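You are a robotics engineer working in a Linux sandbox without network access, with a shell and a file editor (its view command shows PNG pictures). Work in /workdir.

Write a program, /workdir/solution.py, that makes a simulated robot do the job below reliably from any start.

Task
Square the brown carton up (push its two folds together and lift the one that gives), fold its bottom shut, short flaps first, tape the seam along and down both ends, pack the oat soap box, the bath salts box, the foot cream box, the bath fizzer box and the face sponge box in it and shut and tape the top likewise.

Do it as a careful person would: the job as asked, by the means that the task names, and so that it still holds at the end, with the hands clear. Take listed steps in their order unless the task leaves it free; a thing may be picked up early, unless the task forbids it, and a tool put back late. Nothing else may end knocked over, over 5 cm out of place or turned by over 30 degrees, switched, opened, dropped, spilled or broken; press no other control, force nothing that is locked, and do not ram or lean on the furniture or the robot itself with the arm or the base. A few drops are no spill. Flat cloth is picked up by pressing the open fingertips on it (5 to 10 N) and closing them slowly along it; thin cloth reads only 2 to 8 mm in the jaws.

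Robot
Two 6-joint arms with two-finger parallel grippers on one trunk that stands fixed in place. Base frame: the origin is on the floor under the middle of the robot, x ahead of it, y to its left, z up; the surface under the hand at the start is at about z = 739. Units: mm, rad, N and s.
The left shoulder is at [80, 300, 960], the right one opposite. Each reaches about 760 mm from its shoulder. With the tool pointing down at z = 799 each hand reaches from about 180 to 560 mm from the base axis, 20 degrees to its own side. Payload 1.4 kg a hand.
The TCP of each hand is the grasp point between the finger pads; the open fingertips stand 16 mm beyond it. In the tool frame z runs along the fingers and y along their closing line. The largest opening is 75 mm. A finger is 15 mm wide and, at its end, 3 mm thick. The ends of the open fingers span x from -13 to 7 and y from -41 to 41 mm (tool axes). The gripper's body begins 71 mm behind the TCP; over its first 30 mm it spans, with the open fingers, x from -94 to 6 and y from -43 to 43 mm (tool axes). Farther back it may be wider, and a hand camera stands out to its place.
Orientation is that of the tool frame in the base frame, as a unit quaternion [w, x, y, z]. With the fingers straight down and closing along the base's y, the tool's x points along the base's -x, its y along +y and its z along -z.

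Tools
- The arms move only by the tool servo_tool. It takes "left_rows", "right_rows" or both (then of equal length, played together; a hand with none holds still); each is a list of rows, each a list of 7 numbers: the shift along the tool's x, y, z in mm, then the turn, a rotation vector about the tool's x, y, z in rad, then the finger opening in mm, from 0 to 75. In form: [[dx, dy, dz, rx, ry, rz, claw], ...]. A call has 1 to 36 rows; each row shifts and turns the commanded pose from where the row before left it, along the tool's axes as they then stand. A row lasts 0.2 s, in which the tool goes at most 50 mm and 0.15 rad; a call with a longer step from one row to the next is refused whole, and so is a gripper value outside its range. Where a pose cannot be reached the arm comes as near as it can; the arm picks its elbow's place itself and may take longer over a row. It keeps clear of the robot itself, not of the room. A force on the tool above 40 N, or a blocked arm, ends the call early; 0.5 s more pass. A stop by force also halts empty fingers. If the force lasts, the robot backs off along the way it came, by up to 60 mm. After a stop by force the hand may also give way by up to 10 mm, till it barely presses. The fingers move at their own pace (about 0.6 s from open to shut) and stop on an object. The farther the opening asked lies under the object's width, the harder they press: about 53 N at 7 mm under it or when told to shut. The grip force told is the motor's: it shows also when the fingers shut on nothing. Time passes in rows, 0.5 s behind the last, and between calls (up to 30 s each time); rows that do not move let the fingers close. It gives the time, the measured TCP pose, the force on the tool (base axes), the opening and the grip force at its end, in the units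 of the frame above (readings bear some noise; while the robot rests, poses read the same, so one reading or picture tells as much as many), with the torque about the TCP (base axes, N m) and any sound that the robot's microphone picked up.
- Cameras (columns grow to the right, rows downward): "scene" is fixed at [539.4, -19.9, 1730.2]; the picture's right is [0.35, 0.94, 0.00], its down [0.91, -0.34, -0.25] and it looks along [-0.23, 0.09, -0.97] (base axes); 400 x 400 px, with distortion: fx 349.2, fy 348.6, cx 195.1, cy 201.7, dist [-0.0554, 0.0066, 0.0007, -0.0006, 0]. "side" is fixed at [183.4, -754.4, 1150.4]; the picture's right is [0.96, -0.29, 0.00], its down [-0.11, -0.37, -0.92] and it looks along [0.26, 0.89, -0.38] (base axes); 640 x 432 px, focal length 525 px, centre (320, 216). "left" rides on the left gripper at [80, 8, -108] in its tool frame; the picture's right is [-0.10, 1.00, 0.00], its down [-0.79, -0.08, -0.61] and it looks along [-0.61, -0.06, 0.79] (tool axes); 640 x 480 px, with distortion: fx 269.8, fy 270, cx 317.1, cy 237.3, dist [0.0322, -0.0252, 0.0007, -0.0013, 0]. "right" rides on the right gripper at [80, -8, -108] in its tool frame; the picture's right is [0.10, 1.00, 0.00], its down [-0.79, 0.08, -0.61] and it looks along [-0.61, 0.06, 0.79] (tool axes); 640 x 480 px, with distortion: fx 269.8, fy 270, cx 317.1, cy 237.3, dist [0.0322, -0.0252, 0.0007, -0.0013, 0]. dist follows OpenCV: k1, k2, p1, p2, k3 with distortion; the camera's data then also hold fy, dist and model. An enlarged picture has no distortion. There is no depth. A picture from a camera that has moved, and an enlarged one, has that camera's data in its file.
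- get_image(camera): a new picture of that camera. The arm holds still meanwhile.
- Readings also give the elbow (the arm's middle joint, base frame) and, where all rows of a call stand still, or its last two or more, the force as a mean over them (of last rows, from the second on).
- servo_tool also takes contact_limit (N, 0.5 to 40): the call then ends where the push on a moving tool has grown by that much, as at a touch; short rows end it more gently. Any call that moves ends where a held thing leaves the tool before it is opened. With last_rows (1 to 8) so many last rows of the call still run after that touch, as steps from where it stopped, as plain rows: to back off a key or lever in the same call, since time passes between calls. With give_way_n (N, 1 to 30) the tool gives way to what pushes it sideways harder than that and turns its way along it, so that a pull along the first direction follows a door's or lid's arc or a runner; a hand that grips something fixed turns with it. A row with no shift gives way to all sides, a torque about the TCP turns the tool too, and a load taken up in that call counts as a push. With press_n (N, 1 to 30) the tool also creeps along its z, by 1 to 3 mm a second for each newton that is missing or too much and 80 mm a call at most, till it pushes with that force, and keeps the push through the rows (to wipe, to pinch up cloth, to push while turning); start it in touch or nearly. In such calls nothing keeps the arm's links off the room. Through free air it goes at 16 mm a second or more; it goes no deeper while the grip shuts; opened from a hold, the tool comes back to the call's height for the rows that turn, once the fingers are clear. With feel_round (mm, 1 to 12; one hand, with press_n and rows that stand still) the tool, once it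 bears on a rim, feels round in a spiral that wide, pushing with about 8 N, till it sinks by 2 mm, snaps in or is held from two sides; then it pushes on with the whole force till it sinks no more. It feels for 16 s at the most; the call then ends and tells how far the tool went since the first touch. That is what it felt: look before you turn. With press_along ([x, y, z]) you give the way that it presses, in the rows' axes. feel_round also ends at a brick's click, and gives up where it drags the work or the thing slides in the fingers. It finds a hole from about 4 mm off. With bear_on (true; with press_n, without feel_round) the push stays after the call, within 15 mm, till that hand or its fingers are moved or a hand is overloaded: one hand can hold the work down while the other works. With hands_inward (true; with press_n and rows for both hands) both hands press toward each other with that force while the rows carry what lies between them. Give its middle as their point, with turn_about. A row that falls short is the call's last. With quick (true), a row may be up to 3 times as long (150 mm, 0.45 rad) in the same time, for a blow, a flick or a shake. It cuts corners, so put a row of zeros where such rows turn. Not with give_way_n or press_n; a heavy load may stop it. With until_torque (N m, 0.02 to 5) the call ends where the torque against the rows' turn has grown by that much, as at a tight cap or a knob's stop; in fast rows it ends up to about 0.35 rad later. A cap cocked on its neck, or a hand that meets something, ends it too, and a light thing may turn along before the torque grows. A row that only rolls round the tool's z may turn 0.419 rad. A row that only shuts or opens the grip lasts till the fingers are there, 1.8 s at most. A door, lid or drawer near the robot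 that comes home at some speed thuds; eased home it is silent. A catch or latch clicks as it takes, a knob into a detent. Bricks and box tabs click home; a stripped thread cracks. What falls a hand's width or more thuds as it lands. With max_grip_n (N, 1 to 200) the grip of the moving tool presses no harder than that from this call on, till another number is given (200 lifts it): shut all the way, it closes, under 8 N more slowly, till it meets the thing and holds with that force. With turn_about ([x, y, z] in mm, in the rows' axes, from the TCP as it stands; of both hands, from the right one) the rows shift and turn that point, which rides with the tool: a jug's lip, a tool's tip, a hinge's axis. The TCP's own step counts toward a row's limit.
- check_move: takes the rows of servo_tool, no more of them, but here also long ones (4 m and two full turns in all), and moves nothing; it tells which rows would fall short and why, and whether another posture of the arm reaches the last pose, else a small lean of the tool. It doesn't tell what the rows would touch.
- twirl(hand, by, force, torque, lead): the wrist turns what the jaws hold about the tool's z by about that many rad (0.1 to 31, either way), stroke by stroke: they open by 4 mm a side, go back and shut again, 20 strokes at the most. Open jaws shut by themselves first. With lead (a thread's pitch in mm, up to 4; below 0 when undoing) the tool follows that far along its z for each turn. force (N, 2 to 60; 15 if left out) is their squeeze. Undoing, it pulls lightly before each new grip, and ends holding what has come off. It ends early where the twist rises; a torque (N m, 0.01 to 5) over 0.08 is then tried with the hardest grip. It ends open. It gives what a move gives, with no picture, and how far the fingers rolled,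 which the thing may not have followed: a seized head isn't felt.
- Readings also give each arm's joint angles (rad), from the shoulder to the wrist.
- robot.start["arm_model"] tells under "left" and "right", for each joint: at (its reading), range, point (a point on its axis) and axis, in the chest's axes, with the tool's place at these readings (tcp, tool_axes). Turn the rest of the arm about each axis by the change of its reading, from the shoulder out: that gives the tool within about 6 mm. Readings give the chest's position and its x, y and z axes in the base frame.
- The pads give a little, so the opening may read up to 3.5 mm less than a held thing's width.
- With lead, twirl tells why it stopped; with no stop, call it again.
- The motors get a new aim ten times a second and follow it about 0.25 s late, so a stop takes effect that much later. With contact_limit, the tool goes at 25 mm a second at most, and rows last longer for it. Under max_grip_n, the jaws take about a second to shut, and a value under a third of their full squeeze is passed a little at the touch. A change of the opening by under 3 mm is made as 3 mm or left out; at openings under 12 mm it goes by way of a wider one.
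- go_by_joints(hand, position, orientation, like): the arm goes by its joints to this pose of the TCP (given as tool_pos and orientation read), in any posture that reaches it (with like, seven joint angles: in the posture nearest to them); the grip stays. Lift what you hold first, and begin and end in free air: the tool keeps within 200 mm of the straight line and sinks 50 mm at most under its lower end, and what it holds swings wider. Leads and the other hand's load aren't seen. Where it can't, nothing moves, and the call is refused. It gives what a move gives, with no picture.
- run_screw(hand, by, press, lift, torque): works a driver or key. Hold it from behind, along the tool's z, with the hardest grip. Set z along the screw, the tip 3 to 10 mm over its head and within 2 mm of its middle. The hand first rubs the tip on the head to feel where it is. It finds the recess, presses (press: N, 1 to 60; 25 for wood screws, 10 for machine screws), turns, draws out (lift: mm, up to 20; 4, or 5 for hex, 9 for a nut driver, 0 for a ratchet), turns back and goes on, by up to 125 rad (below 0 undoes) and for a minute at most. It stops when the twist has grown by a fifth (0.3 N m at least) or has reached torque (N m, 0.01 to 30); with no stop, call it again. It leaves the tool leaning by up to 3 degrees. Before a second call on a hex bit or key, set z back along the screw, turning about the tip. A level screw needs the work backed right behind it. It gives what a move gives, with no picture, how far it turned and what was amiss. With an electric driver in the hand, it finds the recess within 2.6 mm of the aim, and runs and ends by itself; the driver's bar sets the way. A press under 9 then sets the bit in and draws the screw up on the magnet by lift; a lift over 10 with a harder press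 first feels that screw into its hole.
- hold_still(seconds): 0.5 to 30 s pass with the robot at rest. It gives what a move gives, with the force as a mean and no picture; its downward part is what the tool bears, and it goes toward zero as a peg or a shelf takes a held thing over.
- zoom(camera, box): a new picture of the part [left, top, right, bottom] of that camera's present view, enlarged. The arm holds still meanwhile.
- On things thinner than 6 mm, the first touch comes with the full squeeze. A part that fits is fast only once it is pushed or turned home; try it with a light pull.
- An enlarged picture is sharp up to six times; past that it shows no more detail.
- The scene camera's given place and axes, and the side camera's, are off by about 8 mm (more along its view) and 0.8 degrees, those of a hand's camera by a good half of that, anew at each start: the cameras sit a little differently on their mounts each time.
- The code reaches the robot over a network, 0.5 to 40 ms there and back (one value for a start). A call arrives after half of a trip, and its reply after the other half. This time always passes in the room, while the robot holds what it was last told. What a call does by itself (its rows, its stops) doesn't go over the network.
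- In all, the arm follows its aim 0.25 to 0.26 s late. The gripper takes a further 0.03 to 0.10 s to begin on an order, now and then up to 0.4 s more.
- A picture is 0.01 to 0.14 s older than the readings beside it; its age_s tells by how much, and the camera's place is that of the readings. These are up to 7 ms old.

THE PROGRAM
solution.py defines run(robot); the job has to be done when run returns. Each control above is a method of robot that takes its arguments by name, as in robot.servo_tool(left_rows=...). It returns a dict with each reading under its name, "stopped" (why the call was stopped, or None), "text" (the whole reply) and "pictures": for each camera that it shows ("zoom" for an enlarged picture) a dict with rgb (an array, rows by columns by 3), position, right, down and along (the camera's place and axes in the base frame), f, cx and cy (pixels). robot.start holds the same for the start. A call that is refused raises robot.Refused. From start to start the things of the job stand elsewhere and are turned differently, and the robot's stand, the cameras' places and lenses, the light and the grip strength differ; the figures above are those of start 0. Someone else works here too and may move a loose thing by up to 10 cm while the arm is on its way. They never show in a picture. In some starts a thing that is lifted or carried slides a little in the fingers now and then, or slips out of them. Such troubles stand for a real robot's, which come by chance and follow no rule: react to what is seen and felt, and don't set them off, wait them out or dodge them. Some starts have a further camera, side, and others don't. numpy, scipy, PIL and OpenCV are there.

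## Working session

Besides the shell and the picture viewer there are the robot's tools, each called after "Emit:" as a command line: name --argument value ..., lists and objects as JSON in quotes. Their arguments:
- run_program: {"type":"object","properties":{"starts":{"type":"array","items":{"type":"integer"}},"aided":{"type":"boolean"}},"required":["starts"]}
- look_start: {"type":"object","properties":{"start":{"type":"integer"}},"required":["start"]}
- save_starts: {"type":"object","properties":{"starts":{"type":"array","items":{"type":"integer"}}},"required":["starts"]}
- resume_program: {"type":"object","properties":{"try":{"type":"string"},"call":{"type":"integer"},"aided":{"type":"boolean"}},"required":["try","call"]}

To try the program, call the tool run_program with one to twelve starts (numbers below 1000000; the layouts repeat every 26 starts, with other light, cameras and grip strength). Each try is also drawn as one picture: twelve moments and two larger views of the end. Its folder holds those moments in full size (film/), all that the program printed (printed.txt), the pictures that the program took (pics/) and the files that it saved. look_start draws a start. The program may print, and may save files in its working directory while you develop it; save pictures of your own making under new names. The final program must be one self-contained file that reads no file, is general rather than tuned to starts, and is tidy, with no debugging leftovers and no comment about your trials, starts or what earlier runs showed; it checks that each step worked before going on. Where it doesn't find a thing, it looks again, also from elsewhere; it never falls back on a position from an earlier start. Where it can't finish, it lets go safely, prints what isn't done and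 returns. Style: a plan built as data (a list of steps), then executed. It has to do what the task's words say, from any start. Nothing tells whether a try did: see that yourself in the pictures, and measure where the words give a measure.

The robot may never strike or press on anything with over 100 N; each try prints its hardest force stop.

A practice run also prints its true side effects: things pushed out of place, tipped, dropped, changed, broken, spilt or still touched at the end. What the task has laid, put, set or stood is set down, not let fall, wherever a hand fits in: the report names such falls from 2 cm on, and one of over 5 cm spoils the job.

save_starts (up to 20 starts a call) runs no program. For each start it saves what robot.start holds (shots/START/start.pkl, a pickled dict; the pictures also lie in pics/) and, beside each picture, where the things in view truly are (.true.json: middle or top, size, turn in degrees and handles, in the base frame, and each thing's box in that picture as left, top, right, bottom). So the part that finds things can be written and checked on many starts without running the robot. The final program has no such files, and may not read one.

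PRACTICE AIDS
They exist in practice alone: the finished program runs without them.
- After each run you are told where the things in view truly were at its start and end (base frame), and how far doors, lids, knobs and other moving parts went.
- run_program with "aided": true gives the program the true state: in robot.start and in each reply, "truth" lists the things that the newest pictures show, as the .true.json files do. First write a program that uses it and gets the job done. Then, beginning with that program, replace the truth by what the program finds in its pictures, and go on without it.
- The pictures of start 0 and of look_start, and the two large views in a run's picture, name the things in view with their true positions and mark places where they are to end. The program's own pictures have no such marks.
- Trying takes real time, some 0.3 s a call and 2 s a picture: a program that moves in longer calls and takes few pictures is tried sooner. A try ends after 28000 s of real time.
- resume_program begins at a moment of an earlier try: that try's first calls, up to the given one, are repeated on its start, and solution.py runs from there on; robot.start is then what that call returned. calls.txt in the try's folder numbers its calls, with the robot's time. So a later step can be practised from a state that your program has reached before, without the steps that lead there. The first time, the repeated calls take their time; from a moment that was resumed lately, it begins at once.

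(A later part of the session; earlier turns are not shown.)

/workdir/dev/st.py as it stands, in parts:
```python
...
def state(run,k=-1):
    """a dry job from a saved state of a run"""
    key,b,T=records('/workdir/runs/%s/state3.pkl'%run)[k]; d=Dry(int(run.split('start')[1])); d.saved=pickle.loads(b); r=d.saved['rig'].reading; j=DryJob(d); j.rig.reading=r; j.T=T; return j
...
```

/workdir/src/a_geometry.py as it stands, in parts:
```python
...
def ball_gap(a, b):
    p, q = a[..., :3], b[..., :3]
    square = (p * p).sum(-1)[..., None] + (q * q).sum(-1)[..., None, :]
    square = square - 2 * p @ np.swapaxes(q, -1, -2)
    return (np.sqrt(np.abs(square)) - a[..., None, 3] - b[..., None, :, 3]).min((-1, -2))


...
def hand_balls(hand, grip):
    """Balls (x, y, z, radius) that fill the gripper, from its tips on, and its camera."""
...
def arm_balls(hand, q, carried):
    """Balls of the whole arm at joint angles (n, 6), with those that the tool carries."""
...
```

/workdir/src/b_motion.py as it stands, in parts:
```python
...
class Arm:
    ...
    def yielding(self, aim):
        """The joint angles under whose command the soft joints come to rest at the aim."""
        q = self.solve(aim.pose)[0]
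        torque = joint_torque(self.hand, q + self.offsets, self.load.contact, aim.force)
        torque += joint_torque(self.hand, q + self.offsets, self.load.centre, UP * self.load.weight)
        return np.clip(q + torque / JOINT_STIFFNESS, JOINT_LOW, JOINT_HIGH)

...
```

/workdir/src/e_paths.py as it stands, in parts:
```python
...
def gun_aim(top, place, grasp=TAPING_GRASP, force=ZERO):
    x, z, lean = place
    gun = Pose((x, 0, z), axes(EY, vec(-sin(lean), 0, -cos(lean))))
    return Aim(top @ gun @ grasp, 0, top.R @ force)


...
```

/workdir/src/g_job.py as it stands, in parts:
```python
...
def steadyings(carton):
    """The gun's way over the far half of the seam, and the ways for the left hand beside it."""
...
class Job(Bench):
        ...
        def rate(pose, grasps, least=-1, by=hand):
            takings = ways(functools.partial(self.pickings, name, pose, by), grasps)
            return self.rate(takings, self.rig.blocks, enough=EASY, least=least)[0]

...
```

```bash
cd /workdir && sed -n 318,460p src/g_job.py
```

```text
            rig.blocks["tape tray"] = Block(pose, half + (5, 5, 0))
            raise Failed("the right fingers do not get down to the table")
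        for h in SIDE:
            paths[h] = shifted(paths[h], -lags["right"] * (1, 1, 0) - lags[h] * UP)

        def go(*stages, wider=0, share=1):
            aims = {h: [Aim(path[k].pose, path[k].grip and path[k].grip + wider, share * path[k].force) for k in stages]
                    for h, path in paths.items()}
            rig.move(aims, 8, rest=1)
            return self.span()

        for wider in (0, 3.5, -3.5):
            if go(2, wider=wider) < 360 or (shut := go(3, wider=wider)) < 340:
                self.note("slipped", option=(wider, rig.width("right")), snap=None)  # DEV
                self.fold_height -= 0.7
                raise Failed("a fingertip has slipped over its fold")
            self.note("shut", option=(*lags.values(), shut, rig.width("right")), snap=None)  # DEV
            if go(4, 5, 6, wider=wider) < shut - 8:
                go(7, 8, 9, wider=wider)
                go(8, 7, wider=wider, share=0.3)
                go(6, wider=wider, share=0)
                return
            go(3, wider=wider)
        raise Failed("the carton's folds do not give")

    def unfold(self):
        if self.carton.is_flat:
            self.bring(lambda carton: [*squarings(carton, self.trays()), reachings(lying(carton.flat, 90))],
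                       lambda carton: [carton, lying(carton.flat, 98)])
            self.pry(self.reach_folds())
            self.expect(*self.guesses)
            self.rig.withdraw()
            self.see_carton()
        if self.carton.is_flat:
            raise Failed("the carton has fallen flat again")

    def square(self):
        rig, flat = self.rig, self.carton.flat
        paths = self.reach_folds()
        self.follow(paths, 2, speed=10)
        self.note("square", snap=None)  # DEV
        onward = overbending(flat, rig.pose("right"))
        self.follow(onward, 0, 1, speed=6, rest=1)
        self.note("span", option=norm(rig.pose("right") @ TIP - rig.pose("left") @ TIP), snap=None)  # DEV
        if self.span() > 265:
            rig.move({h: [aim._replace(force=0.3 * aim.force) for aim in path[:5:-1]] for h, path in paths.items()}, 8)
            raise Failed("the carton has not come square between the hands")
        self.expect(*self.guesses[::-1])
        rig.shift("left", flat.R @ (-20, 0, 20))
        rig.shift("left", flat.R @ (-10, 0, 50))
        rig.park("left")
        self.follow(onward, 1, 4, speed=10)
        self.note("over", snap=None)  # DEV
        rig.wait(10)
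        self.follow(onward, 4, speed=12)
        self.see_carton()
        if not -20 < self.carton.skew < 7:
            raise Failed("the carton does not stay square")

    def stand(self, needs=short_foldings):
        """Stand the lying carton at a place where the hands can do what is needed next."""
        if self.carton.is_upright:
            return
        self.bring(lambda carton: [reachings(carton)], enough=-0.02)
        first = self.carton

        def standings(last):
            return ways(functools.partial(standing, first, last.pose), SIDE, SWINGS, (1, -1))

        upright = first._replace(pose=level(*first.pose.p[:2], self.height + first.foot, heading(first.pose.R[:, 0])))
        last = self.station(upright, lambda carton: [*needs(carton), standings(carton)])
        (hand, *_), paths = self.choose("standing the carton up", standings(last))
        self.approach(paths)
        self.guesses += [last, upright]
        try:
            self.follow(paths, 1, 5, speed=15, rest=2)
            self.follow(paths, 5, -2, speed=18)
            self.note("hangs", snap=last.pose.p)  # DEV
            self.follow(paths, -2, -1, speed=8, rest=1)
        finally:
            self.rig.grip(hand, 40)
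        self.follow(paths, -1)
        self.expect(last, first)
        self.see_carton()
        if not self.carton.is_upright:
            raise Failed("the carton does not stand")

    # ------------------------------------------------------------ folding

    def crease(self, k):
        for way in creasings(self.carton, k):
            (hand, *_), paths = self.choose("creasing a flap", way)
            self.approach(paths)
            try:
                self.follow(paths, 1, 3, speed=14, rest=3)
                self.follow(paths, 3, 5, speed=12, rest=10)
                self.note("creased", snap=None)  # DEV
                self.follow(paths, 5, 6, speed=12)
            finally:
                self.rig.grip(hand, 40)
            self.follow(paths, 6, speed=14)
            self.expect(self.carton.bent(k, 25))
            self.see_carton()
        if creasings(self.carton, k):
            raise Failed("a flap has not been creased")

    def fold_short(self):
        self.bring(short_foldings)
        self.crease(0)
        self.crease(2)
        self.bring(short_foldings)
        _, paths = self.choose("the short flaps", short_foldings(self.carton)[-1])
        self.approach(paths)
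        self.follow(paths, speed=10)
        self.note("in", snap=None)  # DEV
        self.rig.wait(15)
        self.rig.move({h: [Aim(aim.pose, 0) for aim in path[-2:2:-1]] for h, path in paths.items()}, 15)
        self.expect(self.carton._replace(flaps=(90, 0, 90, 0)))
        self.rig.move({h: Aim(arm.aim.pose + 60 * UP, 0) for h, arm in self.rig.arms.items()})
        self.see_carton()
        if min(self.carton.flaps[::2]) < 81:
            raise Failed("a short flap does not stay down")

    def fold_long(self):
        self.bring(closings)
        for k in (1, 3):
            self.crease(k)
            if self.carton.flaps[k] < 34:
                _, paths = self.choose("a long flap", long_foldings(self.carton, 2 - k))
                self.approach(paths)
                self.follow(paths, 1, -2, speed=10, rest=1)
                self.note("long", snap=None)  # DEV
                self.follow(paths, -2, -1, speed=10)
                self.rig.wait(10)
                self.follow(paths, -1, speed=14)
                self.expect(self.carton.bent(k, 45))
                self.see_carton()
            if self.carton.flaps[k] < 34:
                raise Failed("a long flap has not been folded")

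    def turn_over(self):
        if not self.carton.below:
            self.expect(Carton(self.carton.pose @ Pose(ZERO, turn(EX, 180)), below=90, skew=-self.carton.skew))
```

```bash
cd /workdir && cat src/f_bench.py
```

```text
from e_paths import *

# ---------------------------------------------------------------- what is on the table

SURVEY = [(-0.03, 0.13, 2.53, -0.35, 1.13, 1.62), (-0.01, 0.46, 1.95, 0.53, 0.68, 1.43),
          (1.0, 0.56, 0.96, 1.33, 1.82, 1.69), (0.84, 0.83, 0.83, 1.18, 1.72, -0.83),
          (0.89, -0.08, 2.62, 0, 2.41, -1.8), (0.24, 0.25, 1.26, 1.36, 1.21, -1.45)]
EASY = 0.25
MOVES = vec(*itertools.product(range(-270, 181, 30), range(-240, 241, 40), range(-88, 89, 8)))
NUDGES = vec(*itertools.product((0, 15, -15), (0, 10, -10, 20, -20), (0, 4, -4)))
Ways = namedtuple("Ways", "make options load", defaults=(NO_LOAD,))
Ways.__doc__ = "The paths make(*option) that would do a thing, with this load in the right hand."


def ways(make, *choices, load=NO_LOAD):
    return Ways(make, list(itertools.product(*choices)), load)


def together(left, right, match=lambda a, b: True):
    options = [pair for pair in itertools.product(left.options, right.options) if match(*pair)]
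    return Ways(lambda a, b: {**left.make(*a), **right.make(*b)}, options)


def inside(block, area):
    """How far a block keeps from the edges of the one that it stands on."""
    at = area.pose.inverse() @ block.pose
    return (area.half - np.abs(at.p) - np.abs(at.R) @ block.half)[:2].min()


class Bench:
    """Keeps track of the things on the table, and chooses places and paths among them."""

    def __init__(self, robot):
        self.rig = Rig(robot)
        self.eyes = Eyes(self.rig)
        self.table = self.height = self.carton = self.gun = self.gun_home = None
        self.guesses, self.chosen, self.packed = [], [], {}

    def note(self, *what, **how):  # DEV
        pass  # DEV

    def survey(self):
        rig, eyes, height = self.rig, self.eyes, 739
        rig.blocks = {"table": Block(Pose((900, 0, 750)), vec(750, 1200, 80)),
                      "leaflet": Block(Pose((800, 0, 850)), vec(240, 900, 400)),
                      "wall": Block(Pose((400, 580, 1000)), vec(900, 200, 900))}
        rig.park("right", "left")
        views = [eyes.look("scene", vec(520, y, height), 560) for y in (-330, 0, 330)]
        more = []
        for h, target in (("left", vec(470, 330, height)), ("right", vec(430, -520, height))):
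            for q in SURVEY:
                rig.travel(h, Aim(tool_pose(h, q), 75))
                more.append(eyes.look(h))
            eyes.peer(h, target, 390)
            views.append(eyes.look(h))
            rig.park(h)
            views.append(eyes.look(h))
        self.height = eyes.calibrate(views + more, height)
        self.note("survey", views=views + more)  # DEV
        self.table = table = find_table(views + more, self.height)
        rig.blocks = {"table": table, "leaflet": find_leaflet(views, table),
                      "wall": Block(table.pose @ Pose((0, table.half[1] + 200, 0)), vec(1500, 200, 1500))}
        self.take_inventory(views)

    def take_inventory(self, views):
        blocks, table = self.rig.blocks, self.table
        self.gun = table.pose @ Pose(table.half * (0, -0.8, 1))
        self.see_gun(views)
        close = self.eyes.overlook(self.gun @ HEEL)
        self.see_gun(views + close)
        self.gun_home = self.gun
        blocks["tape tray"] = find_tray(views + close, (170, 335, 12), self.gun @ Pose((-140, 50, -29)))
        spots = [spot(views, name, table, 22, 30, self.screens()) for name in GIFTS]
        places = [place for place, amount in spots if amount > 0.3]
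        middle = np.median(places or [table.pose @ (table.half * (-0.5, 0.6, 1)) + 22 * UP], 0)
        close = self.eyes.watch(middle, hands=["left"])
        blocks["gift tray"] = tray = find_tray(views + close, (190, 280, 12), Pose(middle - 16 * UP))
        for name in GIFTS:
            blocks[name] = Block(tray.pose, GIFTS[name] / 2)
            self.see_gift(name, views + close)
        x, y, _ = (tray.pose.p + self.gun @ HANDLE) / 2
        self.guesses = [lying(level(x, y, self.height + 7, heading(self.gun @ HUB - tray.pose.p)), 0)]
        self.see_carton(views)

    def trays(self):
        return [block for name, block in self.rig.blocks.items() if name.endswith("tray")]

    def screens(self):
        return [block for name, block in self.rig.blocks.items()
                if name in ("leaflet", "tape gun", "handle", "carton")]

    def seek(self, what, find, place, views):
        """Find a thing in the given views, else in new ones of its place and of those beside it."""
        places = [place + y * self.table.pose.R[:, 1] for y in (0, 130, -130)]
        others = (outlook(at) for at in places for outlook in (self.eyes.watch, self.eyes.overlook))
        for views in itertools.chain([views] if views else [], others):
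            found = find(views, NEAR) or find(views, FAR)
            self.note(what, views=views, found=found)  # DEV
            if found:
                return found
        raise Failed("the %s is not to be seen" % what)

    def see_gun(self, views=None):
        def find(views, reach):
            return find_gun(views, self.table, self.gun if self.gun_home and reach == NEAR else None)
        self.mark("tape gun", self.seek("tape gun", find, self.gun @ HUB, views))

    def see_gift(self, name, views=None):
        blocks = self.rig.blocks
        x, y, _ = place = blocks[name].pose.p
        sizes = [np.roll(2 * blocks[name].half, k) for k in range(1 if views else 3)]

        def find(views, reach):
            area = self.table if reach == FAR else Block(Pose((x, y, self.height)), vec(60, 60, 0))
            return find_gift(views, area, name, sizes, blocks["gift tray"], self.screens())
        blocks[name] = self.seek(name, find, place, views)

    def see(self, name, views=None):
        """Find the tape gun or a box again; gives its pose."""
        if name in GIFTS:
            self.see_gift(name, views)
        else:
            self.see_gun(views)
        return self.place(name)

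    def place(self, name):
        return self.rig.blocks[name].pose if name in GIFTS else self.gun

    def mark(self, name, pose):
        blocks = self.rig.blocks
        if name in GIFTS:
            blocks[name] = blocks[name]._replace(pose=pose)
        else:
            self.gun = pose
            blocks.update(gun_blocks(pose))

    def see_packed(self, name, half, views):
        """Note where a box lies in the carton's frame, if its top shows near where it should."""
        frame, tracer = self.carton.pose, Tracer(views, None, self.rig.panels)
        due = frame @ Pose((0, 36 * SLOTS[name].side, FLOOR + self.base(name) + half[2]))
        pose, support = tracer.locate(lambda at: [Block(at + half * UP, half * (1, 1, 0))], due, 16, range(-12, 13, 4), 4)
        self.note(name, views=views, found=pose, option=support)  # DEV
        if support < 0.45:
            raise Failed("the %s does not show in the carton" % name)
        self.packed[name] = Block(frame.inverse() @ pose, half)
        self.rig.blocks.pop(name, None)

    def see_lost(self, name):
        """Look for a box in the carton, and else beside it."""
        carton, sizes = self.carton, [np.roll(GIFTS[name], k) for k in range(3)]
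        self.eyes.peer(PACKER, carton.pose.p, 380, (0, 25))
        views = [self.eyes.look(PACKER), *self.eyes.watch(carton.pose.p)]
        floor = Block(carton.pose @ Pose((FLOOR + self.base(name) - 7) * UP), vec(100, 65, 0))
        clear = [view for view in views if spot([view], name, floor, sizes[0][2], 30, self.rig.panels)[1] > 0.3]
        box = clear and find_gift(clear, floor, name, sizes, None, self.rig.panels, 0)
        self.note(name, views=views, found=box)  # DEV
        if box:
            self.packed[name] = box._replace(pose=carton.pose.inverse() @ box.pose)
            self.rig.blocks.pop(name, None)
        else:
            self.see_gift(name)

    def base(self, name):
        """How high over the carton's floor a box is to rest."""
        under = self.packed.get(SLOTS[name].under)
        return 2 * under.half[2] if under else 0

    def see_load(self, hand, is_resting=False):
        """Measure how a load has shifted and swung in the fingers; tells whether it is seen to sit well."""
        arm, tool = self.rig.arms[hand], self.rig.pose(hand)
        name, view = arm.load.names[0], self.eyes.look(hand)
        view.free[:] = np.inf
        half, pivot = self.rig.blocks[name].half, arm.load.centre * (is_resting and name in GIFTS)

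        def held(x):
            return tool @ Pose(pivot + x[:3], turn(EY, x[3])) @ Pose(-pivot) @ arm.load.grasp.inverse()

        if name in GIFTS:
            x = Tracer([view], name).refine(lambda x: [Block(held(x), half)], (7, 1, 2, 6 - 4 * is_resting))
        else:
            x = fit_reel(view, held, vec(7, 1.5, 7 * is_resting, 6 - 2 * is_resting))
        self.note("load", option="unseen" if x is None else tuple(x.round(1)), views=[view])  # DEV
        if x is None:
            return False
        arm.load = load(name, half, held(x * (1, 0, 1, 1)).inverse() @ tool)
        return norm(x[:3]) < (14 if name in GIFTS else 30)

    def see_carton(self, views=None):
        """Find the carton in whichever of the guessed states fits best."""
        def find(views, reach):
            tracer = Tracer(views)
            for yaw in (0, 90, -90, 180) if reach == FAR and self.guesses[0].below else [0]:
                fits = [find_carton(tracer, guess.moved((0, 0, yaw)), reach) for guess in self.guesses]
                carton, support = max(fits, key=lambda fit: fit[1])
                self.supports = [fit[1] for fit in fits]  # DEV
                if support > 0.48:
                    return carton.at(carton.pose) if yaw else carton
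        self.expect(self.seek("carton", find, self.guesses[0].pose.p, views))

    def expect(self, carton, *others):
        self.carton, self.guesses = carton, [carton, *others]
        self.rig.blocks["carton"], self.rig.panels = carton.bounds(), carton.panels()[:8]

    def rate(self, ways, ignore=(), **limits):
        """The ease of the best of some ways, its option and its paths."""
        arm = self.rig.arms["right"]
        held, arm.load = arm.load, ways.load
        best = self.rig.best(ways.make, ways.options, ("carton", "other arm", *ignore), **limits)
        arm.load = held
        return best

    def choose(self, purpose, ways, ignore=(), enough=EASY + 0.1, least=-0.15):
        """The option and the paths of the best of some ways."""
        ease, option, paths = self.rate(ways, ignore, least=least, enough=enough)
        self.note(purpose, ease=ease, option=option)  # DEV
        if not paths:
            raise Failed("the arms have no room for " + purpose)
        self.chosen = [option]
        return option, paths

    def room(self, block, own=("carton",), overhang=0):
        """How far a block on the table is from its edge, from other things and from a hand at the gun."""
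        points = stretches([block]).mean(1)
        balls = np.column_stack([points, np.zeros(len(points))])
        others = [Block(b.pose, b.half + {"leaflet": 0, "handle": (20, 20, 60)}.get(name, 60 * UP))
                  for name, b in self.rig.blocks.items() if name not in ("table", *own)]
        return min(inside(block, self.table) + overhang, *(block_gap(balls, other) for other in others + ROBOT_BLOCKS))

    def spots(self, name, half, wish):
        """The free poses on its tray and on the table for a thing's foot, those near a wish first."""
        tray, table = "gift tray" if name in GIFTS else "tape tray", self.table
        block = self.rig.blocks[tray]
        places = [(block.pose @ Pose((x, y, 1)), tray) for x in (0, -28, 28) for y in range(-110, 111, 22)]
        places += [(table.pose @ Pose(table.half * (-1, 0, 1) + (x, y, 0)), None)
                   for x in range(75, 400, 45) for y in range(-520, 521, 26)]
        for place, under in sorted(places, key=lambda spot: norm((spot[0].p - wish)[:2]) + 150 * (not spot[1]))[:180]:
            for yaw in range(0, 360, 15 if name in GIFTS else 5):
                foot = Block(place @ level(*half * UP, yaw), half)
                if (not under or inside(foot, block) > 20) and self.room(foot, (name, "handle", under)) > 25:
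                    yield foot.pose

    def station(self, carton, needs, space=lambda carton: [carton]):
        """A place near a carton's with room for space(carton), where needs(carton) can be done."""
        def cost(move):
            return 0.08 * move.any() + norm(move * (1, 1, 2)) / 3000 + max(0, 410 - carton.pose.p[0] - move[0]) / 1500

        def overhang(state):
            """On the edges of its flaps, it may stand out over the table's edge with a corner only."""
            if state.is_upright and not state.below:
                return 45 * abs(sin(2 * heading(state.pose.R[:, 0] @ self.table.pose.R)))
            return 45 if state.below else 55

        best, chosen, found = -0.4, ZERO, carton
        between = MOVES + self.rig.random.uniform(0.3, 0.7, 3) * (30, 40, 8)
        for moves in (MOVES, NUDGES, between, NUDGES):
            if moves is between and best + cost(chosen) > 0.14:
                break
            for move in sorted(moves + chosen * (moves is NUDGES), key=cost):
                least = best + cost(move)
                if least >= EASY:
                    break
                moved = carton.moved(move)
                room = min(self.room(state.bounds(), overhang=overhang(state)) for state in space(moved))
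                ease = min(EASY, (room + 8 * carton.is_flat) / 80)
                for need in needs(carton.at(moved.pose)) if ease > least else ():
                    ease = min(ease, self.rate(need, ["table"], enough=ease, least=least)[0])
                    if ease <= least:
                        break
                if ease > least:
                    best, chosen, found = ease - cost(move), move, moved
        self.note("station", ease=best, option=(*found.pose.p[:2], heading(found.pose.R[:, 0]), apart(found.pose, carton.pose)))  # DEV
        return found
```

```bash
cd /workdir && cat src/b_motion.py; cat dev/tear.py; grep -n "def steadying" -A16 src/e_paths.py; grep -n "STRIP\b" -B3 -A10 src/e_paths.py | head -60
```

```text
from a_geometry import *
import sys  # DEV

# ---------------------------------------------------------------- motion

Aim = namedtuple("Aim", "pose grip force near", defaults=(None, ZERO, ()))
Aim.__doc__ = """A tool pose, the finger opening, the force to put on the work there,
and the blocks that nothing but shut fingertips may touch."""
Load = namedtuple("Load", "names grasp balls weight centre contact")
Load.__doc__ = """What a hand carries: the names of its blocks, the tool's pose on it, and in the
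tool frame the balls that fill it, its weight's centre and the point that does the work."""
NO_LOAD = Load((), Pose(), np.zeros((0, 4)), 0, ZERO, TIP)
DOWN = axes(-UP, -EX)
TURNS = [turn(UP, way) @ turn(EY, -lean) @ turn(UP, roll - way) @ DOWN
         for lean in range(0, 76, 15)
         for way in np.linspace(0, 360, max(1, round(22 * sin(lean))), endpoint=False)
         for roll in range(0, 360, 30)]
PARKED = vec(0.1, -0.7, 2.1, 1.15, 1.57, 0)


def tip_at(point, R):
    return Pose(point - R @ TIP, R)


def shifted(path, by):
    return [aim._replace(pose=aim.pose + by) for aim in path]


class Arm:
    """One arm. Its poses are true ones; its joint angles and its command are the motors'."""

    reach = REACH

    def __init__(self, hand):
        self.hand = hand
        self.base, self.offsets = Pose(), np.zeros(6)
        self.aim = self.command = None
        self.load, self.push, self.astray = NO_LOAD, ZERO, False

    def pose_at(self, q):
        return self.base @ tool_pose(self.hand, q + self.offsets)

    def solve(self, pose):
        """Joint angles for a pose, and how far (rad) they are from any limit."""
        q, margin = joints(self.hand, self.base.inverse() @ pose, self.reach)
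        q -= self.offsets
        return q, min(margin, *(q - JOINT_LOW).tolist(), *(JOINT_HIGH - q).tolist())

    def joints(self):
        return self.solve(self.aim.pose)[0]

    def yielding(self, aim):
        """The joint angles under whose command the soft joints come to rest at the aim."""
        q = self.solve(aim.pose)[0]
        torque = joint_torque(self.hand, q + self.offsets, self.load.contact, aim.force)
        torque += joint_torque(self.hand, q + self.offsets, self.load.centre, UP * self.load.weight)
        return np.clip(q + torque / JOINT_STIFFNESS, JOINT_LOW, JOINT_HIGH)

    def balls(self, q, grip=None):
        grip = self.aim.grip if grip is None else grip
        carried = np.vstack([hand_balls(self.hand, grip), self.load.balls])
        balls = arm_balls(self.hand, np.atleast_2d(q) + self.offsets, carried)
        balls[..., :3] = self.base @ balls[..., :3]
        return balls


class Rig:
    """The robot, its last readings and the blocks that its arms keep clear of."""

    berth, doubted, panels = 10, (), ()

    def __init__(self, robot):
        self.robot = robot
        self.reading = robot.start
        self.arms = {h: Arm(h) for h in SIDE}
        self.blocks = {}
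        self.sounds = []
        self.random = np.random.default_rng(0)
        self.take_stock()

    def take_stock(self, *hands):
        """Take the measured poses for the commanded ones, till those can be set anew."""
        for h in hands or SIDE:
            arm = self.arms[h]
            arm.command, arm.astray = self.read_pose(h), True
            arm.aim = Aim(self.pose(h), 0 if arm.load.weight else min(75, max(0, self.width(h))))

    def read_pose(self, hand):
        w, x, y, z = self.reading[hand + "_orientation"]
        return Pose(self.reading[hand + "_tool_pos"], Rotation.from_quat([x, y, z, w]).as_matrix())

    def angles(self, hand):
        return joints(hand, self.read_pose(hand))[0]

    def pose(self, hand):
        return self.arms[hand].pose_at(self.angles(hand))

    def width(self, hand):
        return self.reading[hand + "_width"]

    def force(self, hand):
        return vec(*self.reading.get(hand + "_mean force", self.reading[hand + "_force"]))

    def wait(self, seconds):
        self.reading = self.robot.hold_still(seconds=seconds)

    def move(self, paths, speed=25, rest=0):
        """Lead the hands through lists of aims, together, at so many mm a row."""
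        paths = {h: [p] if isinstance(p, Aim) else p for h, p in paths.items()}
        tracks = {h: [self.arms[h].aim] for h in paths}
        for i in range(max(map(len, paths.values()))):
            legs, count = {}, 1
            for h, path in paths.items():
                a, b = tracks[h][-1], path[min(i, len(path) - 1)]
                legs[h] = a, b
                contact = self.arms[h].load.contact
                count = max(count, norm(b.pose.p - a.pose.p) / speed, norm(b.force - a.force) / 4,
                            norm(b.pose @ contact - a.pose @ contact) / speed,
                            norm(turn_vector(a.pose.R.T @ b.pose.R)) / min(0.13, speed / 150))
            count = int(np.ceil(count - 1e-6))
            for h, (a, b) in legs.items():
                pivot = Pose(self.arms[h].load.contact)
                tracks[h] += [Aim((a.pose @ pivot).toward(b.pose @ pivot, t) @ pivot.inverse(),
                                  a.grip if b.grip is None else b.grip,
                                  a.force + (b.force - a.force) * t)
                              for t in np.arange(1, count + 1) / count]
        steps = [{h: track[k] for h, track in tracks.items()}
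                 for k in range(1, len(tracks[next(iter(tracks))]))]
        self.play(steps + steps[-1:] * rest)

    def play(self, steps, **options):
        rows, origins = {h: [] for h in steps[0]}, []
        for k, step in enumerate(steps):
            commands = {h: tool_pose(h, self.arms[h].yielding(aim)) for h, aim in step.items()}
            jumps = [self.arms[h].command.inverse() @ c for h, c in commands.items()]
            count = 1 + int(max(max(norm(j.p) / 49, norm(turn_vector(j.R)) / 0.147) for j in jumps))
            origins += [k] * count
            for h, aim in step.items():
                arm = self.arms[h]
                first = arm.command
                for t in np.arange(1, count + 1) / count:
                    command = first.toward(commands[h], t)
                    row = arm.command.inverse() @ command
                    rows[h].append([float(v) for v in (*row.p, *turn_vector(row.R), aim.grip)])
                    arm.command, arm.aim, arm.push = command, aim, aim.force
        aims = {h: arm.aim for h, arm in self.arms.items()}
        for k in range(0, len(origins), 36):
            self.reading = self.robot.servo_tool(**{h + "_rows": r[k:k + 36] for h, r in rows.items()}, **options)
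            self.sounds += re.findall(r"\w+", str(self.reading.get("heard", "")))
            trouble = self.reading["stopped"]
            for h, arm in self.arms.items():
                arm.astray |= h + " hand out of reach" in self.reading["text"]
                if re.search(h + " hand out of reach.*meet the robot's body", self.reading["text"]):
                    self.berth = np.clip(self.gaps(h, self.angles(h))[0, 0] + 2, self.berth + 3, self.berth + 12)
                if arm.load.weight and (self.width(h) < 12 or h + " hand): the held thing left" in str(trouble)):
                    trouble, arm.load = "the %s has slipped from the fingers" % arm.load.names[0], NO_LOAD
            if self.reading["stopped"]:
                self.take_stock()
            if idle := re.search(r"row (\d+).*the held thing left", str(trouble)):
                rest = [{**aims, **step} for step in steps[origins[k + int(idle[1]) - 1]:]]
                self.move(rest[0], 10)
                return self.play(rest, **options)
            if trouble:
                raise Failed(trouble)

    def resync(self, hand):
        """A stop or a row that falls short changes the robot's command; bring that back to the one kept here."""
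        arm = self.arms[hand]
        off = norm(arm.aim.pose.p - self.pose(hand).p)
        if arm.astray or off > 9:
            x, y, z, w = Rotation.from_matrix(arm.command.R).as_quat().tolist()
            try:
                self.reading = self.robot.go_by_joints(hand=hand, position=arm.command.p.tolist(),
                                                       orientation=[w, x, y, z])
                self.syncs = getattr(self, "syncs", []) + [(hand[0], arm.astray, round(off), round(norm(arm.aim.pose.p - self.pose(hand).p)))]  # DEV
                arm.astray = False
            except self.robot.Refused:
                print("  >> refused", hand, arm.astray, round(off), str(sys.exc_info()[1])[:80])  # DEV
                if arm.astray or off > 22:
                    self.take_stock(hand)

    def shift(self, hand, by, **options):
        aim = self.arms[hand].aim
        self.move({hand: Aim(aim.pose + by, aim.grip)}, **options)

    def grip(self, hand, opening, force=200):
        self.play([{hand: self.arms[hand].aim._replace(grip=opening)}] * 3, max_grip_n=force)

    def lag(self, hand, aim):
        contact = self.arms[hand].load.contact
        return aim.pose @ contact - self.pose(hand) @ contact

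    def steer(self, hand, path, speed, limit=28):
        """Follow a path aim by aim, making up for where the soft arm comes to rest; gives the last lag."""
        trim = ZERO
        for aim in path:
            self.move({hand: aim._replace(pose=aim.pose + trim)}, speed, rest=1)
            lag = self.lag(hand, aim)
            if norm(lag) > limit:
                raise Failed("the %s hand has met something on its way" % hand)
            push = aim.force / max(norm(aim.force), 1)
            trim = np.clip(trim + 0.7 * (lag - push * (lag @ push)), -12, 12)
        return lag

    def lead(self, paths, speed):
        """Follow paths with a thing between both hands' tips, squeezing along the line between them."""
        trims, swing = {h: ZERO for h in SIDE}, np.eye(3)
        for pair in zip(*(paths[h] for h in SIDE)):
            aims = dict(zip(SIDE, pair))
            self.move({h: aim._replace(pose=aim.pose + trims[h], force=swing @ aim.force)
                       for h, aim in aims.items()}, speed, rest=1)
            lags = {h: self.lag(h, aim) * (1, 1, 0) for h, aim in aims.items()}
            line = pair[0].pose @ TIP - pair[1].pose @ TIP
            askew = lags["left"] - lags["right"]
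            trims = {h: np.clip(trims[h] + 0.5 * (lags[h] - s * unit(line) * (askew @ unit(line)) / 2), -30, 30)
                     for h, s in SIDE.items()}
            swing = turn(UP, heading(line - askew) - heading(line))
            self.lags = getattr(self, "lags", [])[-20:] + ["%d,%d/%d,%d" % (*lags["left"][:2], *lags["right"][:2])]  # DEV
            if max(map(norm, lags.values())) > 45 or askew @ unit(line) > 24:
                raise Failed("the fingertips have slipped")

    def gaps(self, hand, q, grip=None, ignore=(), more=()):
        """Clearance (mm) of the arm from each thing, at each of the joint angles."""
        balls = self.arms[hand].balls(q, grip)
        ignore = (*ignore, *self.arms[hand].load.names)
        blocks = [*ROBOT_BLOCKS, *more, *(b for name, b in self.blocks.items() if name not in ignore)]
        gaps = [block_gap(balls, block) for block in blocks]
        gaps.append(block_gap(balls[:, :-LINK_BALLS], Block(Pose(SHOULDER * (1, SIDE[hand], 1)), vec(55, 55, 55))))
        if "other arm" not in ignore:
            other = self.arms[OTHER[hand]]
            gaps.append(ball_gap(balls, other.balls(other.joints())) - 10)
        return np.array(gaps)

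    def ease(self, paths, ignore=(), beat=-np.inf):
        """How easily the paths can be followed; below zero they cannot.

        An ignored other arm is taken to be on its own path, or else parked.
        """
        score, angles = 1, {}
        for h, path in paths.items():
            angles[h] = []
            for aim in path:
                q, margin = self.arms[h].solve(aim.pose)
                score = min(score, margin - 0.05)
                if score <= beat:
                    return score
                angles[h].append(q)
        for h, path in paths.items():
            for aim, q in zip(path, angles[h]):
                if aim.near and score > beat:
                    balls = self.arms[h].balls(q, aim.grip)[:, 0 if aim.grip else FINGERTIP_BALLS:]
                    score = min(score, *(block_gap(balls, block)[0] / 25 for block in aim.near))
        if score <= beat:
            return score
        grips = {h: max(a.grip or 0 for a in path) for h, path in paths.items()}
        commands = {h: [(self.arms[h].yielding(aim) if aim.force.any() else q) - self.arms[h].offsets
                        for aim, q in zip(path, angles[h])] for h, path in paths.items()}
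        balls = {h: arm.balls(angles[h] + commands[h], grips[h]) if h in paths else arm.balls(PARKED)
                 for h, arm in self.arms.items()}
        if "other arm" in ignore:
            score = min(score, (ball_gap(*balls.values()).min() - 8) / 50)
        for h in paths:
            score = min(score, self.gaps(h, angles[h], grips[h], ignore).min() / 60,
                        (block_gap(balls[h], ROBOT_BLOCKS[0]).min() - self.berth) / 30)
        return score

    def best(self, make, options, ignore=(), enough=np.inf, least=-np.inf):
        """The easiest of the paths that make(*option) gives: (ease, option, paths).

        An option that has just failed counts as barely possible, and as less with each failure.
        """
        best = (least, None, None)
        for option in options:
            paths = make(*option)
            score = self.ease(paths, ignore, best[0]) if paths else least
            if self.doubted and score > best[0] and str(option) in self.doubted:
                score = min(score, 0.1) - 0.04 * self.doubted.count(str(option))
            if score > best[0]:
                best = (score, option, paths)
            if score >= enough:
                break
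        return best

    def route(self, hand, goal, grip):
        """Joint angles that lead from the arm's aim to the goal through free air.

        Near either end the arm may be about as close to each thing as it is there.
        """
        arm = self.arms[hand]
        first = arm.joints()
        ends = np.array([first, goal])
        weight = vec(450, 450, 400, 250, 200, 130) + 150 * bool(arm.load.weight > 3)
        gaps = functools.partial(self.gaps, hand, grip=grip, more=self.panels)
        end_gaps = np.minimum(gaps(ends), 1.2 * gaps(ends))

        def margin(q):
            return arm.solve(arm.pose_at(q))[1]

        def free(a, b, room):
            q = np.linspace(a, b, int(norm((b - a) * weight) / 20) + 2)
            away = norm((q[:, None] - ends) * weight)
            needed = np.minimum(room, (end_gaps[:, None] - 3 + min(15, room) / 150 * away).min(2))
            return (all((gaps(q[k::3]) >= needed[:, k::3]).all() for k in (1, 0, 2)[:len(q)])
                    and min(map(margin, q)) > min(0.2, *map(margin, ends)) - 0.1)

        def length(way):
            return norm(np.diff(way, axis=0) * weight).sum()

        low, high = JOINT_LOW + vec(.2, .8, .7, .25, .3, .25), JOINT_HIGH - vec(.2, .2, .2, .25, .3, .25)
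        for room, spread in ((35, 0.5), (25, 0.8), (15, 1.2), (8, 1.2), (4, 0.8)):
            ways = [ends]
            for _ in range(300):
                size = spread * self.random.uniform(0.2, 1)
                common = self.random.normal(0, size, 6)
                shares = [(0.5,), (0.1, 0.9), (0, 1), (0.1,), (0.9,)][self.random.integers(5)]
                vias = [first + (goal - first) * t + common + self.random.normal(0, size / 3, 6)
                        for t in shares]
                ways.append(np.array([first, *np.clip(vias, low, high), goal]))
            for way in sorted(ways, key=length):
                if all(free(a, b, room) for a, b in zip(way, way[1:])):
                    return way
        raise Failed("no free way for the %s arm" % hand)

    def travel(self, hand, aim, speed=40):
        """Go to an aim round everything known."""
        self.resync(hand)
        arm = self.arms[hand]
        grip = arm.aim.grip if aim.grip is None else aim.grip
        way = self.route(hand, arm.solve(aim.pose)[0], grip)
        for a, b in zip(way, way[1:]):
            p, R, _ = forward(hand, np.linspace(a, b, 9))
            rows = max(norm(np.diff(p + R @ arm.load.contact, axis=0)).max() / speed,
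                       norm(np.diff(p, axis=0)).max() / speed,
                       norm(turn_vector(np.swapaxes(R[:-1], 1, 2) @ R[1:])).max() / 0.125,
                       np.abs(b - a).max() / 8 / 0.2) * 8.4
            self.move({hand: [Aim(arm.pose_at(q), grip) for q in np.linspace(a, b, int(rows) + 2)[1:]]}, speed, rest=1)
            self.resync(hand)

    def park(self, *hands):
        for h in hands or SIDE:
            if norm(self.arms[h].joints() - PARKED) > 0.02:
                self.travel(h, Aim(self.arms[h].pose_at(PARKED)))

    def withdraw(self):
        """Ease off whatever the hands press on, and raise them till they are clear."""
        paths = {}
        for h, arm in self.arms.items():
            paths[h] = [Aim(arm.aim.pose + -15 * arm.push / max(norm(arm.push), 1), arm.aim.grip)]
            while len(paths[h]) < 11 and self.gaps(h, arm.solve(paths[h][-1].pose)[0], None, ["other arm"]).min() < 15:
                higher = paths[h][-1].pose.back(8) + 14 * UP
                if arm.solve(higher)[1] < 0:
                    break
                paths[h].append(Aim(higher, arm.aim.grip))
        self.move(paths, 12)
from st import *
for run,k in [('122_start132',19),('122_start145',19),('122_start130',19),('122_start134',19),('122_start128',19),('122_start129',19),('122_start141',19),('122_start153',19),('122_start132',7),('122_start145',7),('122_start130',7),('122_start134',7)]:
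    j=state(run,k); c=j.carton; rig=j.rig; L,R=rig.arms['left'],rig.arms['right']
    txt=open('/workdir/runs/%s/log.txt'%run).read().split('== %d '%(k-1))[1].split('\n==')[0]
    m=re.findall(r'steadying the carton (\S+) \((\d+) \[(.*?)\]',txt)[-1]; z=vec(*map(float,m[2].split()))
    w=steadyings(c)[1]; w=w._replace(options=[o for o in w.options if o[0]==int(m[1]) and norm(o[1][:,2]-z)<.12]); e,o,p=j.rate(w)
    R.load=GUN; la=p['left'][-1]; out=[]
    for z in (-48,-16,10,45,70):
        ra=gun_aim(c.top,(np.interp(z,(-48,45),(138,150)),z,56)); R.load=GUN; qr=R.yielding(ra); R.load=NO_LOAD
        A=arm_balls('left',L.yielding(la)[None],hand_balls('left',0))[0]; B=arm_balls('right',qr[None],hand_balls('right',75))[0]
        D=norm(A[:,None,:3]-B[None,:,:3])-A[:,None,3]-B[None,:,3]; i=np.unravel_index(D.argmin(),D.shape)
        A2=L.balls(L.yielding(la),0)[0]; B2=R.balls(qr,75)[0]
        out.append('%d/%d(%d,%d)'%(D.min(),ball_gap(A2[None],B2[None])[0],*i))
    print(run,k,m[:2],'%.2f'%e,'GUARD' if 'meet the other' in txt else '',*out)
170:def steadying(top, along, R):
171-    """The left fingertips press on the far edge of the shut carton, beside the gun's way."""
172-    near = [Block(top @ Pose(-51 * UP), vec(114, 79, 52))]
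173-    course = ((-105, 50, 0), (-56, 22, 0), (-56, 9, 0), (-56, 3, 2), (-56, 3, 5), (-56, 3, 10), (-56, 3, 15))
174-    return {"left": [tip_aim(top, (along, y, z), R, 0, -force * UP, near * (not force)) for y, z, force in course]}
175-
176-
177-GUN_BALLS = np.array([(0, 0, z, 13) for z in (-18, 0, 18)] + [(-12, 22, z, 10) for z in (-18, 18)]
178-                     + [(HUB[0] + 29 * cos(a), HUB[1] + 29 * sin(a), 0, 28) for a in range(0, 360, 45)]
179-                     + [(-45, 12, 0, 26)] + [(x, HANDLE[1], 0, 17) for x in range(-170, -290, -28)], float)
180-
181-
182-def gun_blocks(gun):
183-    return {"tape gun": Block(gun @ Pose((-75, 51, 0)), vec(87, 64, 29)),
184-            "handle": Block(gun @ Pose(HANDLE), vec(63, 11, 16))}
185-
186-
193-
194-Stroke = namedtuple("Stroke", "first last normal")
195-Stroke.__doc__ = "A run of the roller's middle between two (x, z, lean of the gun) over a face of the carton."
196:STRIP = [Stroke((-126, -48, 5), (-126, -6, 5), -EX), Stroke((-102, 15, 5), (-10, 15, 5), UP),
197-         Stroke((-18, 15, 5), (103, 15, 56), UP), Stroke((126, -12, 56), (126, -48, 56), EX)]
198-READY, TEAR = vec(-156, -54, 5), vec(150, 45, 56)
199-
200-
201-def gun_aim(top, place, grasp=TAPING_GRASP, force=ZERO):
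202-    x, z, lean = place
203-    gun = Pose((x, 0, z), axes(EY, vec(-sin(lean), 0, -cos(lean))))
204-    return Aim(top @ gun @ grasp, 0, top.R @ force)
205-
206-
```

```bash
cd /workdir && cd dev && timeout 550 python3 tear.py; cat st.py; cat ed.py; cat dry3.py | head -80
```

```text
122_start132 19 ('0.26', '88') 0.27 GUARD 33/51(64,0) 21/39(64,0) 14/29(63,0) 12/10(62,0) 4/4(56,37)
122_start145 19 ('0.21', '88') 0.24 GUARD 38/50(64,0) 29/40(63,0) 26/36(63,0) 23/22(62,0) 11/14(56,29)
122_start130 19 ('0.34', '88') 0.34 GUARD 50/51(64,0) 45/44(63,0) 39/41(63,0) 37/29(62,0) 32/25(56,29)
122_start134 19 ('0.09', '88') -0.00 GUARD 45/54(64,0) 36/40(63,0) 29/29(63,0) 12/10(55,29) 5/2(55,29)
122_start128 19 ('0.36', '88') 0.37  66/56(63,0) 60/52(63,0) 57/50(62,0) 48/47(55,29) 48/38(61,1)
122_start129 19 ('0.36', '70') 0.35  56/57(63,0) 52/51(62,0) 47/49(62,0) 46/49(61,0) 44/43(61,1)
122_start141 19 ('0.28', '88') 0.27  48/53(64,0) 42/46(63,0) 39/43(63,0) 36/37(62,0) 30/31(62,1)
122_start153 19 ('0.16', '50') 0.16  79/84(53,29) 73/77(54,29) 65/71(55,1) 47/56(55,1) 35/46(56,1)
122_start132 7 ('0.31', '50') 0.28  50/65(64,0) 37/52(63,0) 29/45(63,0) 29/44(62,0) 35/46(62,0)
122_start145 7 ('0.21', '50') 0.16  127/136(62,0) 111/120(61,0) 102/111(61,0) 97/104(60,0) 95/101(60,0)
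122_start130 7 ('0.33', '50') 0.29  88/87(63,0) 85/86(63,0) 86/87(62,0) 85/82(62,1) 82/77(61,1)
122_start134 7 ('0.10', '50') 0.10  136/142(63,0) 129/136(63,0) 127/131(62,0) 127/131(62,0) 130/132(61,0)
import sys,os; os.environ['DRY']='1'; sys.path.insert(0,'/workdir/dev')
from dry3 import *
def state(run,k=-1):
    """a dry job from a saved state of a run"""
    key,b,T=records('/workdir/runs/%s/state3.pkl'%run)[k]; d=Dry(int(run.split('start')[1])); d.saved=pickle.loads(b); r=d.saved['rig'].reading; j=DryJob(d); j.rig.reading=r; j.T=T; return j
import json
from f3 import draw,crop
def view(j,run,name):
    """a calibrated view of a run's picture (only its own hand is masked)"""
    f='/workdir/runs/%s/pics/%s'%(run,name); d=json.load(open(f+'.json')); d=d.get('camera',d); d['rgb']=tools.rd(f+'.png'); c=name.split('_')[1].replace('zoom','scene'); e=j.eyes
    v=View(c,d,np.array([[0,0,-5000,1.]]))
    if c in SIDE: q=e.angles(v); v.pose=j.rig.arms[c].pose_at(q)@e.mounts[c]; v.balls=j.rig.arms[c].balls(q,70)[0]
    v.pose=v.pose@e.slips[c]; return v.masked()
def sub(f,*pairs):
    f='/workdir/'+(f if '/' in f else __import__('glob').glob('src/'+f+'_*.py',root_dir='/workdir')[0]); s=open(f).read()
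    for a,b in zip(pairs[::2],pairs[1::2]):
        if isinstance(a,tuple): i=s.index(a[0]); a=s[i:s.index(a[1],i)]
        assert a in s,a
        s=s.replace(a,b)
    open(f,'w').write(s)
"""dry3.py STARTS(comma) step step ...: offline run from a calibrated survey"""
import sys,os; os.environ['DRY']='1'; sys.path[:0]=['/workdir/dev','/workdir','/workdir/src']
from devjob import *
import tools,traceback
import g_job
g_job.bare_spots=lambda *a:0; g_job.bare_spots.contrasts=0
class Refused(Exception): pass
class Dry:
    Refused=Refused
    def __init__(s,n): s.S=s.start=tools.load(n%26); s.t=0; s.saved=None; s.seen=set()
    def rep(s,**k):
        r=dict(s.S,text='clock:',pictures={},clock=s.t,stopped=None); r.update(k)
        for h,a in s.rig.arms.items():
            P=tool_pose(h,a.joints()); q=Rotation.from_matrix(P.R).as_quat(); F=a.aim.force
            r[h+'_tool_pos']=list(P.p); r[h+'_orientation']=[q[3],*q[:3]]; r[h+'_width']=max(a.aim.grip,22 if a.load.weight else 3); r[h+'_force']=list(-F)
        return r
    def servo_tool(s,max_grip_n=None,**k):
        s.t+=.2*max(len(v) for v in k.values())+.5
        for h,a in s.rig.arms.items():
            m=a.solve(a.aim.pose)[1]; B=[k for k,b in [*enumerate(ROBOT_BLOCKS),*s.rig.blocks.items()] if k not in('carton','table','tape gun','handle',*GIFTS) and block_gap(a.balls(a.joints()),b)[0]<3]
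            w=(h,*[f.lineno for f in traceback.extract_stack() if 'g_job' in f.filename])
            if h+'_rows' in k and (m<.01 or B) and w not in s.seen: print('  !',w,'margin %.2f'%m,B); s.seen.add(w)
        if max_grip_n:
            h=list(k)[0][:-5]; a=s.rig.arms[h].aim; B=[b for n,b in s.rig.blocks.items() if n in GIFTS and norm(b.pose.p-a.pose.p)<40]
            if not B and a.grip==0: return s.rep()|{h+'_width':22}
            if B and a.grip==0: return s.rep()|{h+'_width':2*B[0].half[np.abs(a.pose.R[:,1]@B[0].pose.R).argmax()]}
        return s.rep()
    def hold_still(s,seconds): s.t+=seconds; return s.rep()
    def go_by_joints(s,**k): return s.rep()
    def get_image(s,camera): return s.rep(pictures={camera:s.S['pictures'][camera]})
    def zoom(s,camera,box): return s.rep(pictures={'zoom':s.S['pictures'][camera]})
class DryJob(Dev):
    rnd=None
    def noise(s,mm,deg): return vec(*s.rnd.normal(0,(mm,mm,deg))) if s.rnd else ZERO
    def carry(s,*a): Job.carry(s,*a); s.stir=3
    def set_down(s,hand,pose):
        name=s.rig.arms[hand].load.names[0]; Job.set_down(s,hand,pose); x,y,a=s.noise(5,1.5); s.mark(name,pose@level(x,y,0,a))
    def see_gun(s,views=None): s.mark('tape gun',s.gun)
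    def see_gift(s,name,views=None): pass
    def see_load(s,*a): return True
    def roll(s,*a): return Job.roll(s,*a) or 1
    def see_packed(s,n,box,views=None): s.packed[n]=Block(Pose((0,50*SLOTS[n].side,-25)),GIFTS[n]/2); s.rig.blocks.pop(n,0)
    def see_carton(s,views=None): views or s.eyes.watch(s.carton.pose.p); k=getattr(s,'stir',1); s.stir=1; s.expect(s.carton.moved(s.noise(1.7*k,.5*k)))
def world(n):
    f='/workdir/cal/w%d.pkl'%n
    if not os.path.exists(f) and n>12:
        d=pickle.loads(records(sorted(glob.glob('/workdir/runs/*_start%d/state3.pkl'%n))[-1])[1][1]); B=d['rig'].blocks
        V=records(sorted(glob.glob('/workdir/runs/*_start%d/views.pkl'%n))[-1])[0]; B['table']=d['table']=tb=find_table(V[1],d['height']); B['wall']=Block(tb.pose@Pose((0,tb.half[1]+200,0)),vec(1500,200,1500))
        pickle.dump((B,dict(table=tb,height=d['height'],gun=d['gun'],gun_home=d['gun'],gifts={k:B[k].pose for k in GIFTS},flat=d['carton'].flat)),open(f,'wb'))
    if not os.path.exists(f):
        if n<13: V,T,e,z,m=pickle.load(open('/workdir/cal/%d.pkl'%n,'rb'))
        else:
            S=tools.load(n); T=tools.truth(n); z=T['brown carton']['foot_top_z'][0]; rg=Rig(Dry(n)); bl=np.vstack([a.balls(a.joints())[0] for a in rg.arms.values()]); V=[View(c,S['pictures'][c],bl).masked() for c in ('scene','scene','left','right')]
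        tb=find_table(V,z); P=lambda k:level(*T[k]['centre'],T[k]['yaw'])
        B={'table':tb,'leaflet':find_leaflet(V[1:4]+V[10:12]+V[18:],tb),'wall':Block(tb.pose@Pose((0,tb.half[1]+200,0)),vec(1500,200,1500))}
        for k in ('gift tray','tape tray'): B[k]=Block(P(k),vec(*T[k]['size'])/2)
        G=T['red tape gun']; gun=level(*G['handles'][0],G['yaw'])@Pose((233,-33,0))
        pickle.dump((B,dict(table=tb,height=z,gun=gun,gun_home=gun,gifts={k:P(k) for k in GIFTS},flat=P('brown carton')@Pose((75,0,z+7-T['brown carton']['centre'][2])))),open(f,'wb'))
    return pickle.load(open(f,'rb'))
def restand(n):
    A,B=tools.truth(n%26),tools.truth(n); K=[k for k in A if k in B and (k in GIFTS or k in('brown carton','red tape gun','gift tray','tape tray'))]
    a=np.array([A[k]['centre'] for k in K]); b=np.array([B[k]['centre'] for k in K]); za=(a-a.mean(0))@(1,1j,0); zb=(b-b.mean(0))@(1,1j,0)
    R=turn(UP,np.degrees(np.angle((zb*za.conj()).sum()))); return Pose(b.mean(0)-R@a.mean(0),R)
def job(n):
    j=DryJob(Dry(n)); j.rig.blocks,d=world(n%26)
    m=n%2600
    if m>25 and os.path.exists('/workdir/shots/%d'%m):
        P=restand(m); j.rig.blocks={k:Block(P@b.pose,b.half) for k,b in j.rig.blocks.items()}
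        d=dict(table=j.rig.blocks['table'],height=d['height']+P.p[2],gun=P@d['gun'],gun_home=P@d['gun'],gifts={k:P@g for k,g in d['gifts'].items()},flat=P@d['flat'])
    j.__dict__.update(d); j.expect(lying(j.flat,0)); j.see_gun()
    for k in GIFTS: j.rig.blocks[k]=Block(j.gifts[k],GIFTS[k]/2)
    if n>25:
        r=j.rnd=np.random.default_rng(n); j.rig.random=np.random.default_rng(n); B=j.rig.blocks; dz=r.uniform(-12,12)+741-j.height
        for k in B: B[k]=Block(B[k].pose+dz*UP+r.normal(0,8 if k=='leaflet' else 2,3)*(1,1,0),B[k].half)
        j.table=B['table']; j.height+=dz; j.gun=j.gun_home=j.gun+dz*UP; j.see_gun(); j.expect(lying(j.flat+dz*UP,0))
        for a in j.rig.arms.values(): a.offsets=np.radians(r.uniform(-1,1,6)*(.5,.5,.5,3.5,3,3))
    for a in j.rig.arms.values(): a.aim=Aim(a.pose_at(PARKED),75); a.command=a.aim.pose
    return j
if __name__=='__main__':
    for n in map(int,sys.argv[1].split(',')):
```

```bash
cd /workdir/dev && cat > tear2.py <<'E'
from st import *
for run,k in [('122_start132',19),('122_start145',19),('122_start130',19),('122_start134',19),('122_start141',19),('122_start153',19),('122_start132',7)]:
    j=state(run,k); c=j.carton; rig=j.rig; L,R=rig.arms['left'],rig.arms['right']
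    w=steadyings(c)[1]; res=[]
    for o in w.options:
        e,_,p=j.rate(w._replace(options=[o]),least=-.05)
        if not p: continue
        la=p['left'][-1]; ra=gun_aim(c.top,TEAR); R.load=GUN; qr=R.yielding(ra); R.load=NO_LOAD
        A=arm_balls('left',L.yielding(la)[None],hand_balls('left',0)); B=arm_balls('right',qr[None],hand_balls('right',75))
        res.append((round(e,2),int(ball_gap(A,B)[0]),o[0],o[1][:,2].round(1)))
    res.sort(key=lambda r:-r[0]); g=-9; print(run,k,'alone %.2f'%j.rate(steadyings(c)[0])[0])
    for r in res:
        if r[1]>g+2: g=r[1]; print('   ',*r)
E
timeout 550 python3 tear2.py; cd ..; grep -n "meet the other" -B1 -A1 runs/122_start130/log.txt | cut -c1-420
```

```text
122_start132 19 alone 0.39
    0.27 12 88 [-0.8  0.4 -0.5]
122_start145 19 alone 0.41
    0.24 23 88 [-0.8  0.4 -0.5]
122_start130 19 alone 0.28
    0.34 37 88 [-0.8  0.4 -0.5]
122_start134 19 alone -0.00
    -0.0 5 88 [-0.7  0.3 -0.7]
    -0.0 12 88 [-0.8  0.4 -0.5]
122_start141 19 alone 0.27
    0.27 36 88 [-0.8  0.4 -0.5]
122_start153 19 alone 0.16
    0.16 47 50 [-0.3  0.4 -0.9]
    0.16 51 50 [-0.3  0.7 -0.7]
    0.16 58 50 [-0.3  0.7 -0.7]
    0.16 62 50 [-0.3  0.7 -0.7]
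    0.16 65 50 [-0.3  0.7 -0.7]
    0.16 68 50 [-0.5  0.5 -0.7]
    0.16 76 50 [-0.6  0.6 -0.5]
    0.16 80 50 [-0.8  0.4 -0.5]
    0.16 84 70 [-0.6  0.6 -0.5]
    -0.04 90 88 [-0.5  0.5 -0.7]
122_start132 7 alone 0.28
    0.28 29 50 [-0.7  0.3 -0.7]
    0.28 59 50 [-0.6  0.6 -0.5]
    0.28 66 50 [-0.6  0.6 -0.5]
    0.28 75 50 [-0.6  0.6 -0.5]
    0.28 84 50 [-0.6  0.6 -0.5]
    0.28 89 50 [-0.6  0.6 -0.5]
    0.28 96 88 [-0.3  0.8 -0.5]
263-  roll  (123,2,-11R 124,-1,-21R 124,-1,-34 123,-1,-47R 130,-2,-52 138,0,-50) 
264:  >> right hand out of reach, approached as far as the arm can: row 2 (row 2: the arm would meet the other arm; short by 9.0 mm and 0.0 rad)
265-  >> heard: snap
```

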